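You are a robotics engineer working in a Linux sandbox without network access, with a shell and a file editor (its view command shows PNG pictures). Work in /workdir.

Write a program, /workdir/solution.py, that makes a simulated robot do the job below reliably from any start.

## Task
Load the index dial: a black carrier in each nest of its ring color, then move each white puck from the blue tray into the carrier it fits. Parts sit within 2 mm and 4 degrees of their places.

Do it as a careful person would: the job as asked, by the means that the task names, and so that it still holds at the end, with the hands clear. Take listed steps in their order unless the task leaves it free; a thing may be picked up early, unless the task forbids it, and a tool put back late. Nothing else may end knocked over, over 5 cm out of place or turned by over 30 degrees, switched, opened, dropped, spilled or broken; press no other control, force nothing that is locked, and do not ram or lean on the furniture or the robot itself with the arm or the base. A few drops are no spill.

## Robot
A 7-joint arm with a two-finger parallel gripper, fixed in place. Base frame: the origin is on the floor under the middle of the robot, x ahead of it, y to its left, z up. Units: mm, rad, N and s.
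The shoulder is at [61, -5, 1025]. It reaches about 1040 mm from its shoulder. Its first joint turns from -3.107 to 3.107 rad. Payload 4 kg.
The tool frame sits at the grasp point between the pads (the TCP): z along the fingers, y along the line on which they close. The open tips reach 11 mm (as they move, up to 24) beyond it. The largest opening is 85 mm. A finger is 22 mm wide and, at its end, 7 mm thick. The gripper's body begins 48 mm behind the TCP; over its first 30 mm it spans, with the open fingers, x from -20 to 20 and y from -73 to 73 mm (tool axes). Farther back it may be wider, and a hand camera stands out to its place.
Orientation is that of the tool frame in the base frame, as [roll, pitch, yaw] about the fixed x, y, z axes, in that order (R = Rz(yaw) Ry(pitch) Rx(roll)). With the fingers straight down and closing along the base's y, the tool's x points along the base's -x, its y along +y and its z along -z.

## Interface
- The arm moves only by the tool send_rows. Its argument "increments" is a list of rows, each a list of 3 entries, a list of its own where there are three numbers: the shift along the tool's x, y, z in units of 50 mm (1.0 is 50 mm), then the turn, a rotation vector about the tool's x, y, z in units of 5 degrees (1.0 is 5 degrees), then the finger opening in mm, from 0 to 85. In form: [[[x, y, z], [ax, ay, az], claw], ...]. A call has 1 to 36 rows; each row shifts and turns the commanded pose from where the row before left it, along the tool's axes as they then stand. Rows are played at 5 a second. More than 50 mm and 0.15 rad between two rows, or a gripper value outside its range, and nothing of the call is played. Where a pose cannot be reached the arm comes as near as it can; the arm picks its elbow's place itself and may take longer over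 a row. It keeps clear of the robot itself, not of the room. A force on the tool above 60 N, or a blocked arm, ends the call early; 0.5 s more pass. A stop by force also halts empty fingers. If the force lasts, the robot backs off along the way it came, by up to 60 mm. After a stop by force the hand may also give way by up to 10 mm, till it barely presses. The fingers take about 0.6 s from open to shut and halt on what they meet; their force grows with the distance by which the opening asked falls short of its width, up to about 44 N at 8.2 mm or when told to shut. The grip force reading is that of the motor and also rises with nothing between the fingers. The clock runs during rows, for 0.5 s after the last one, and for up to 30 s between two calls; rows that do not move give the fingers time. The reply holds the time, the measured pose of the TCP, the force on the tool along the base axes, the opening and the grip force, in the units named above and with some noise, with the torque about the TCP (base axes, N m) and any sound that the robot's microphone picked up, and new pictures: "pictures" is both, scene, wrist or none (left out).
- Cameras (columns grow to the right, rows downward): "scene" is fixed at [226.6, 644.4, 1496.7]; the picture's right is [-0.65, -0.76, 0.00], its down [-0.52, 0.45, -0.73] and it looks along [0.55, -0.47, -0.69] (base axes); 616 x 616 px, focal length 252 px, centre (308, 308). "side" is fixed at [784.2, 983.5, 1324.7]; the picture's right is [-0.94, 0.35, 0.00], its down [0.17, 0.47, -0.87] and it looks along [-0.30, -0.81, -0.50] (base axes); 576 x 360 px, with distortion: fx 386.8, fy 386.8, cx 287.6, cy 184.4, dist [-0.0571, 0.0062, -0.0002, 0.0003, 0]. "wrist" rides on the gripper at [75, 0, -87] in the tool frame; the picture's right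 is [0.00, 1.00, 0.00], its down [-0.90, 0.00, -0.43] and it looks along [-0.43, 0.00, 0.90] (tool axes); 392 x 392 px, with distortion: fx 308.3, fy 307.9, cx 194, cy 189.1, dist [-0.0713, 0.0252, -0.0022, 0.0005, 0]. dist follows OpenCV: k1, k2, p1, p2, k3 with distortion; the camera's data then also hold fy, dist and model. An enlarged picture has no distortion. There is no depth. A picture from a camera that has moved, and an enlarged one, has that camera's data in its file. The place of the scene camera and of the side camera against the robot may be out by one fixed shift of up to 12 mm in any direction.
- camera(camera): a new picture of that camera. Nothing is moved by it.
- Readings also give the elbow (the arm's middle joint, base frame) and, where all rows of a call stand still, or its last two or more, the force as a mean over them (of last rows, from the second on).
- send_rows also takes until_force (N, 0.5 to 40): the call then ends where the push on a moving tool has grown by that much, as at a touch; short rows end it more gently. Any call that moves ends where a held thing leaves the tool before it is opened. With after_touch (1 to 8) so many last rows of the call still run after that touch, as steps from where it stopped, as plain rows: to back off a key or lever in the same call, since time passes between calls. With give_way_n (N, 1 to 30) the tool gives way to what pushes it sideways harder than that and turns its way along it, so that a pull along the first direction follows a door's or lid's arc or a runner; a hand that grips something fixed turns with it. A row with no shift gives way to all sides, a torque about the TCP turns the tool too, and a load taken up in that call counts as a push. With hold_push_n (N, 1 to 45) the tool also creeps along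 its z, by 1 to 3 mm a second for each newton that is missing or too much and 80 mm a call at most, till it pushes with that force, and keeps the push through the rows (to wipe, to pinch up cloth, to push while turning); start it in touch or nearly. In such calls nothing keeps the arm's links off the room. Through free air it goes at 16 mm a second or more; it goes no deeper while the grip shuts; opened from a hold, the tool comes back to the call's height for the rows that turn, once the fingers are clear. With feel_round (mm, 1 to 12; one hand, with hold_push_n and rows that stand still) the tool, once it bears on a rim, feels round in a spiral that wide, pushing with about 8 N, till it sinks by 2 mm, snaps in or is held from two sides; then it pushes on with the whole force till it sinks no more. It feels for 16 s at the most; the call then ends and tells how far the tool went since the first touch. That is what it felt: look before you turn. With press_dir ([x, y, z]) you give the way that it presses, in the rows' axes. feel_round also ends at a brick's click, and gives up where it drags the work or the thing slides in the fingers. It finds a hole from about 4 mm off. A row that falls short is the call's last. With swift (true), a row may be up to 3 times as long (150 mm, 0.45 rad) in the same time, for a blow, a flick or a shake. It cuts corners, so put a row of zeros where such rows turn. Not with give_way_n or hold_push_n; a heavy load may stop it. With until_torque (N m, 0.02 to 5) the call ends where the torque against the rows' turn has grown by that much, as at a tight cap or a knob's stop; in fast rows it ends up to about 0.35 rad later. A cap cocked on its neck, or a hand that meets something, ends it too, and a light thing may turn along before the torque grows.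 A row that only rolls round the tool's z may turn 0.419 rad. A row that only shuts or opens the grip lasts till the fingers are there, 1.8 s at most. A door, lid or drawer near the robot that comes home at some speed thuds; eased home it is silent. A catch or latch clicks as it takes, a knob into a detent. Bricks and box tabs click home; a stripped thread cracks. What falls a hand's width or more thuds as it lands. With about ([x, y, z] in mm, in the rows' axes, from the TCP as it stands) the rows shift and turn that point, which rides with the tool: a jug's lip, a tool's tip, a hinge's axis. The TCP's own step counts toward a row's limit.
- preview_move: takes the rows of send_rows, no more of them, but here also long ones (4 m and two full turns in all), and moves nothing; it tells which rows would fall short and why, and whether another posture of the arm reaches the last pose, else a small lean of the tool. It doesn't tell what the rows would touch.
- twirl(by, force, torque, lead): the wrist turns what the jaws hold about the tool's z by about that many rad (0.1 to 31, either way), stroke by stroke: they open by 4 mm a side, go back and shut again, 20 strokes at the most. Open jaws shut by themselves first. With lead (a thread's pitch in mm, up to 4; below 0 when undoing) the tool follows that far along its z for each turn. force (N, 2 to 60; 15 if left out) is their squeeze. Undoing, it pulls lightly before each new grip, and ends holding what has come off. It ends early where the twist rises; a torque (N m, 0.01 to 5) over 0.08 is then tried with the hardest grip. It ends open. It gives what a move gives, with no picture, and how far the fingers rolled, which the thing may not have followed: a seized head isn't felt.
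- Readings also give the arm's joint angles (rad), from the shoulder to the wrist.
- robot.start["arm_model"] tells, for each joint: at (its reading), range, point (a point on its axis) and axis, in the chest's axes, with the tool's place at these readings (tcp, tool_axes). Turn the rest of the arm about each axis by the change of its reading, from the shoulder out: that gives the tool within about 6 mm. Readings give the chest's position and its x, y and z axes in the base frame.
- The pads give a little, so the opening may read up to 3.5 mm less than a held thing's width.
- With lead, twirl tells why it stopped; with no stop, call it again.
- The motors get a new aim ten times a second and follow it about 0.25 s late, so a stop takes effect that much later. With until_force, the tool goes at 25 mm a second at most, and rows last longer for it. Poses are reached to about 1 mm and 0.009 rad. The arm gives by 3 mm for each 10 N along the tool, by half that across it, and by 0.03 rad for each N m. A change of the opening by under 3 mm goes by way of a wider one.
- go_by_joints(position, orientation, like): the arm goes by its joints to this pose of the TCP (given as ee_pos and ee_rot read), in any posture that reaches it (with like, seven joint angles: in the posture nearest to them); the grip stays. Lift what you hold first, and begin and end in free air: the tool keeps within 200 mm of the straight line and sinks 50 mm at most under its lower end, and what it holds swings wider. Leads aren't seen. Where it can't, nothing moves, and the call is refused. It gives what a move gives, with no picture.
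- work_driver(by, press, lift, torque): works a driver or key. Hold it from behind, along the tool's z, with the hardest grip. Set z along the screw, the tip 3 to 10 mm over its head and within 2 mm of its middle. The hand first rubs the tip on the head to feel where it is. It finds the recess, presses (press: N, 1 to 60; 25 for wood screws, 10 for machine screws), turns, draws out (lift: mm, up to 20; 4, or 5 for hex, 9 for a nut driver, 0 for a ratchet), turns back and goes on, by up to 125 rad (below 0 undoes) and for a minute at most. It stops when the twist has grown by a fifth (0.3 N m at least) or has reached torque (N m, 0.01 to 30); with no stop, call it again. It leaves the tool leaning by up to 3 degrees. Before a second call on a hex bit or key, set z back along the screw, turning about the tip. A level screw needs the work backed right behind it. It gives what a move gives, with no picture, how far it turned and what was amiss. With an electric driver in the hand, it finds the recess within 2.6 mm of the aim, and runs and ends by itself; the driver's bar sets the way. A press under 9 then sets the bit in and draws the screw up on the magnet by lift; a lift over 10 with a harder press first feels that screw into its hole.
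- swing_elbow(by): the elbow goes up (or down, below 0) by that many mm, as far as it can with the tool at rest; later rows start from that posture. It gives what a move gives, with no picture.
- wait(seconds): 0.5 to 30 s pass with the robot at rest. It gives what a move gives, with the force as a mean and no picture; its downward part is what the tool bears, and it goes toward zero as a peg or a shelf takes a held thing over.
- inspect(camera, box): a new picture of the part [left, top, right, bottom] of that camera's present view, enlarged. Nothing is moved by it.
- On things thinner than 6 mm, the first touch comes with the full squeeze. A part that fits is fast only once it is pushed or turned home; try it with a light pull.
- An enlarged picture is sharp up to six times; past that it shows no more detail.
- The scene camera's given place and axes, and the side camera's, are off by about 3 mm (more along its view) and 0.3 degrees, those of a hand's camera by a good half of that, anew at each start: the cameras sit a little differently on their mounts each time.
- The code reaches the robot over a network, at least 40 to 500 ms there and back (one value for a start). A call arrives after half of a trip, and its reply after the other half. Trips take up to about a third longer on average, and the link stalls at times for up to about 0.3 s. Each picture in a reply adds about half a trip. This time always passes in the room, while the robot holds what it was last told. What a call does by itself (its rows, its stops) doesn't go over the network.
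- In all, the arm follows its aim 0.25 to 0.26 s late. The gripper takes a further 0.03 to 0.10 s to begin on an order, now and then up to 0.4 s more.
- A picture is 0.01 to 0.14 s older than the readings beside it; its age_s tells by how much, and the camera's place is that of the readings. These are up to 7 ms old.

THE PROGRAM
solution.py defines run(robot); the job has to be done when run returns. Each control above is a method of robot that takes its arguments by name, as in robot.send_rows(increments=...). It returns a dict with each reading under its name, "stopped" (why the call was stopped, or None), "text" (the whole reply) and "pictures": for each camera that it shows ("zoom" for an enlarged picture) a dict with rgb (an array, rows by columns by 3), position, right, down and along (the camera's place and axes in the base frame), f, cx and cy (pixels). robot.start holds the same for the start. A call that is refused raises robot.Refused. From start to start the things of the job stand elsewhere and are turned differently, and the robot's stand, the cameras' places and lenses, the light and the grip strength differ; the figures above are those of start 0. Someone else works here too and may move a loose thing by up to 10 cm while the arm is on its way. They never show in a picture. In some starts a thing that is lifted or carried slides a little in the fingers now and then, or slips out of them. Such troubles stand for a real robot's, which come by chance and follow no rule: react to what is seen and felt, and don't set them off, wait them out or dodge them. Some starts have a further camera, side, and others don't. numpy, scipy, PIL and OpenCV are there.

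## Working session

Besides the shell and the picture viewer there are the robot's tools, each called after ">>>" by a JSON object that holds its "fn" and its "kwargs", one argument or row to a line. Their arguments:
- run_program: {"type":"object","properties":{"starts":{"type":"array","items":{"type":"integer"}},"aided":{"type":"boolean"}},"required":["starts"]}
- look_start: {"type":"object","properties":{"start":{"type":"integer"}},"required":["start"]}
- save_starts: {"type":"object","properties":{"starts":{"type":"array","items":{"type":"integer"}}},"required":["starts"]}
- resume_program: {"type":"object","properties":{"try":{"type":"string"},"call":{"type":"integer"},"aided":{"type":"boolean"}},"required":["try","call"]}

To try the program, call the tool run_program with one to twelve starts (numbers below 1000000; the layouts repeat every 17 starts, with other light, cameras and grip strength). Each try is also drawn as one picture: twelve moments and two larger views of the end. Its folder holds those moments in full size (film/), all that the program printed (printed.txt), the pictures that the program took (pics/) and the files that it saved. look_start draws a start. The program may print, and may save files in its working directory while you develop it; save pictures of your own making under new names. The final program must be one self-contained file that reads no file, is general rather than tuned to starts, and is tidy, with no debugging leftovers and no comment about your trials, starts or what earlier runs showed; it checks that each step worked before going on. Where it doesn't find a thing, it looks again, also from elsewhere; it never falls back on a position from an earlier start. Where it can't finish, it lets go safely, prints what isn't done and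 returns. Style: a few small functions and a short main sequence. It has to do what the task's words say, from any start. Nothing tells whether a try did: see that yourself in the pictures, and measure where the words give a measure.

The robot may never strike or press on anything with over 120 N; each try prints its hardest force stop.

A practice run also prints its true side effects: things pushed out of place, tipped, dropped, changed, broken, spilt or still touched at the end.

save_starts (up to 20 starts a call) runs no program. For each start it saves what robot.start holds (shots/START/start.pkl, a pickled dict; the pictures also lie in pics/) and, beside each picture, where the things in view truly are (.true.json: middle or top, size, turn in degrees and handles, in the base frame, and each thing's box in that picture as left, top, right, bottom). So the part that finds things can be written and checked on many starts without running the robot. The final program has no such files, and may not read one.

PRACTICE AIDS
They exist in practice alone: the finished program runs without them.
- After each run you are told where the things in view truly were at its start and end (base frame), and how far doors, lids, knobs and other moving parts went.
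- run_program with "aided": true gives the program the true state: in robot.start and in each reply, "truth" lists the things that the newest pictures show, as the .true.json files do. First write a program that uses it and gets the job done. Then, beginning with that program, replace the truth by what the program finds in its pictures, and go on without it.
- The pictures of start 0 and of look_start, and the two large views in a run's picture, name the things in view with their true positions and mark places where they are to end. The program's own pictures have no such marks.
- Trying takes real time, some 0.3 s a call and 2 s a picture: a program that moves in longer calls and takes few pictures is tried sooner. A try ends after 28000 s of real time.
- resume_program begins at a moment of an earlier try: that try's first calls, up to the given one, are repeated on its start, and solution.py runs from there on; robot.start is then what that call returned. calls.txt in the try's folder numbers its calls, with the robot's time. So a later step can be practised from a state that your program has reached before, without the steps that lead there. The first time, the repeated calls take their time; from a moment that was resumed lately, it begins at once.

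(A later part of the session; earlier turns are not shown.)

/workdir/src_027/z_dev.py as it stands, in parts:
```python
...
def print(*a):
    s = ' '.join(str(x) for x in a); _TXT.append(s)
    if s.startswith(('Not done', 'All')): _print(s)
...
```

View /workdir/my/odd27.png

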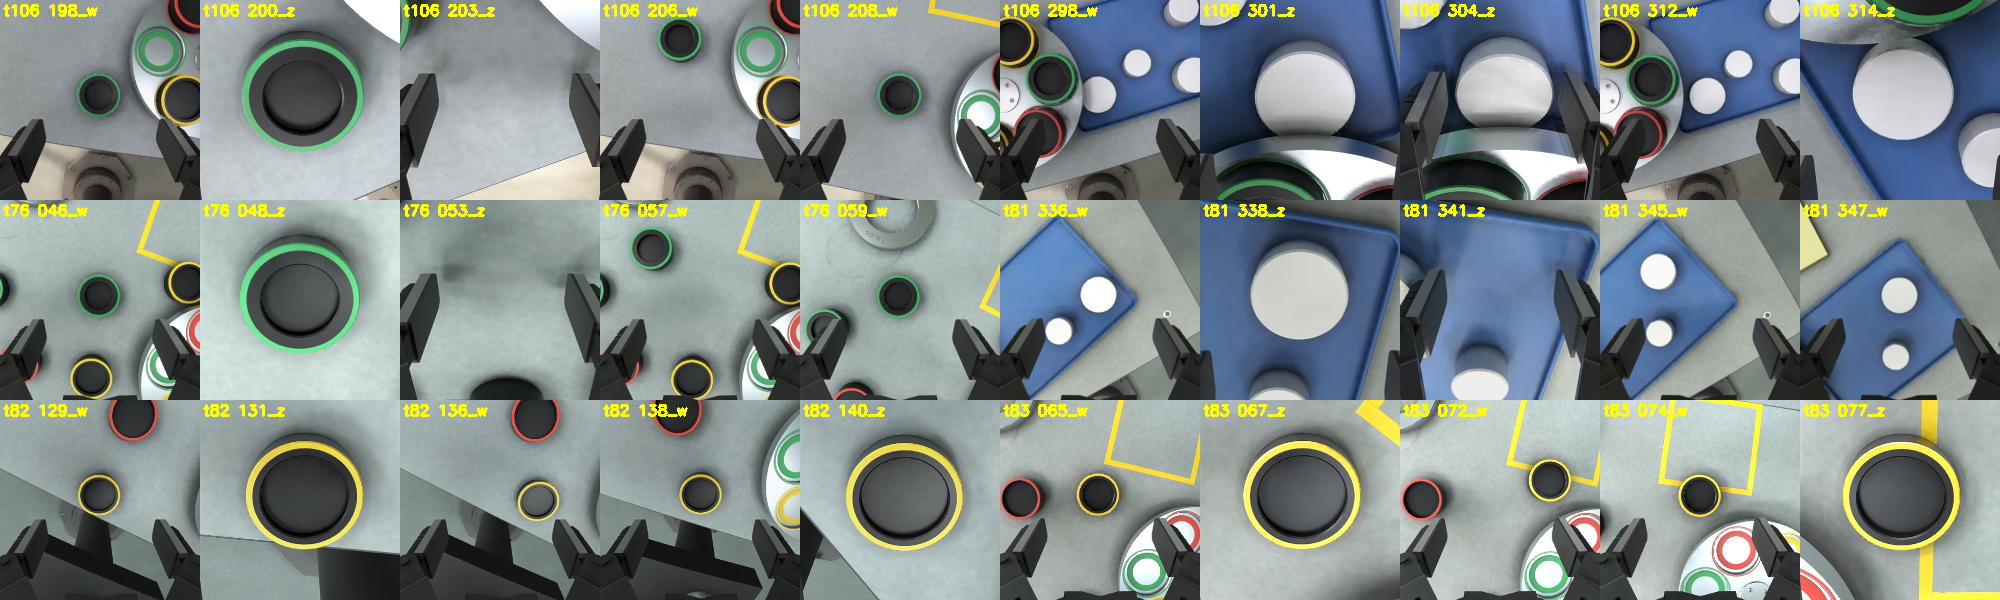

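```bash
cd /workdir && cmp solution.py runs/027_start76/solution.py && echo identical && python3 - <<'E'
import ast,re
s=open('solution.py').read(); t=ast.parse(s)
names=set()
for n in ast.walk(t):
    if isinstance(n,(ast.FunctionDef,ast.ClassDef)): names.add(n.name)
    if isinstance(n,(ast.Import,ast.ImportFrom)): names|={a.asname or a.name for a in n.names}
    if isinstance(n,ast.Name) and n.id.isupper(): names.add(n.id)
print('used once:',[n for n in names if len(re.findall(r'\b%s\b'%re.escape(n),s))<2])
E
grep -nE "print\(|truth|open\(|trial|start [0-9]" solution.py
```

```text
identical
used once: ['run']
976:        print(f"Not done: {reason}. Not seated: {', '.join(missing) or 'all parts'}.")
```

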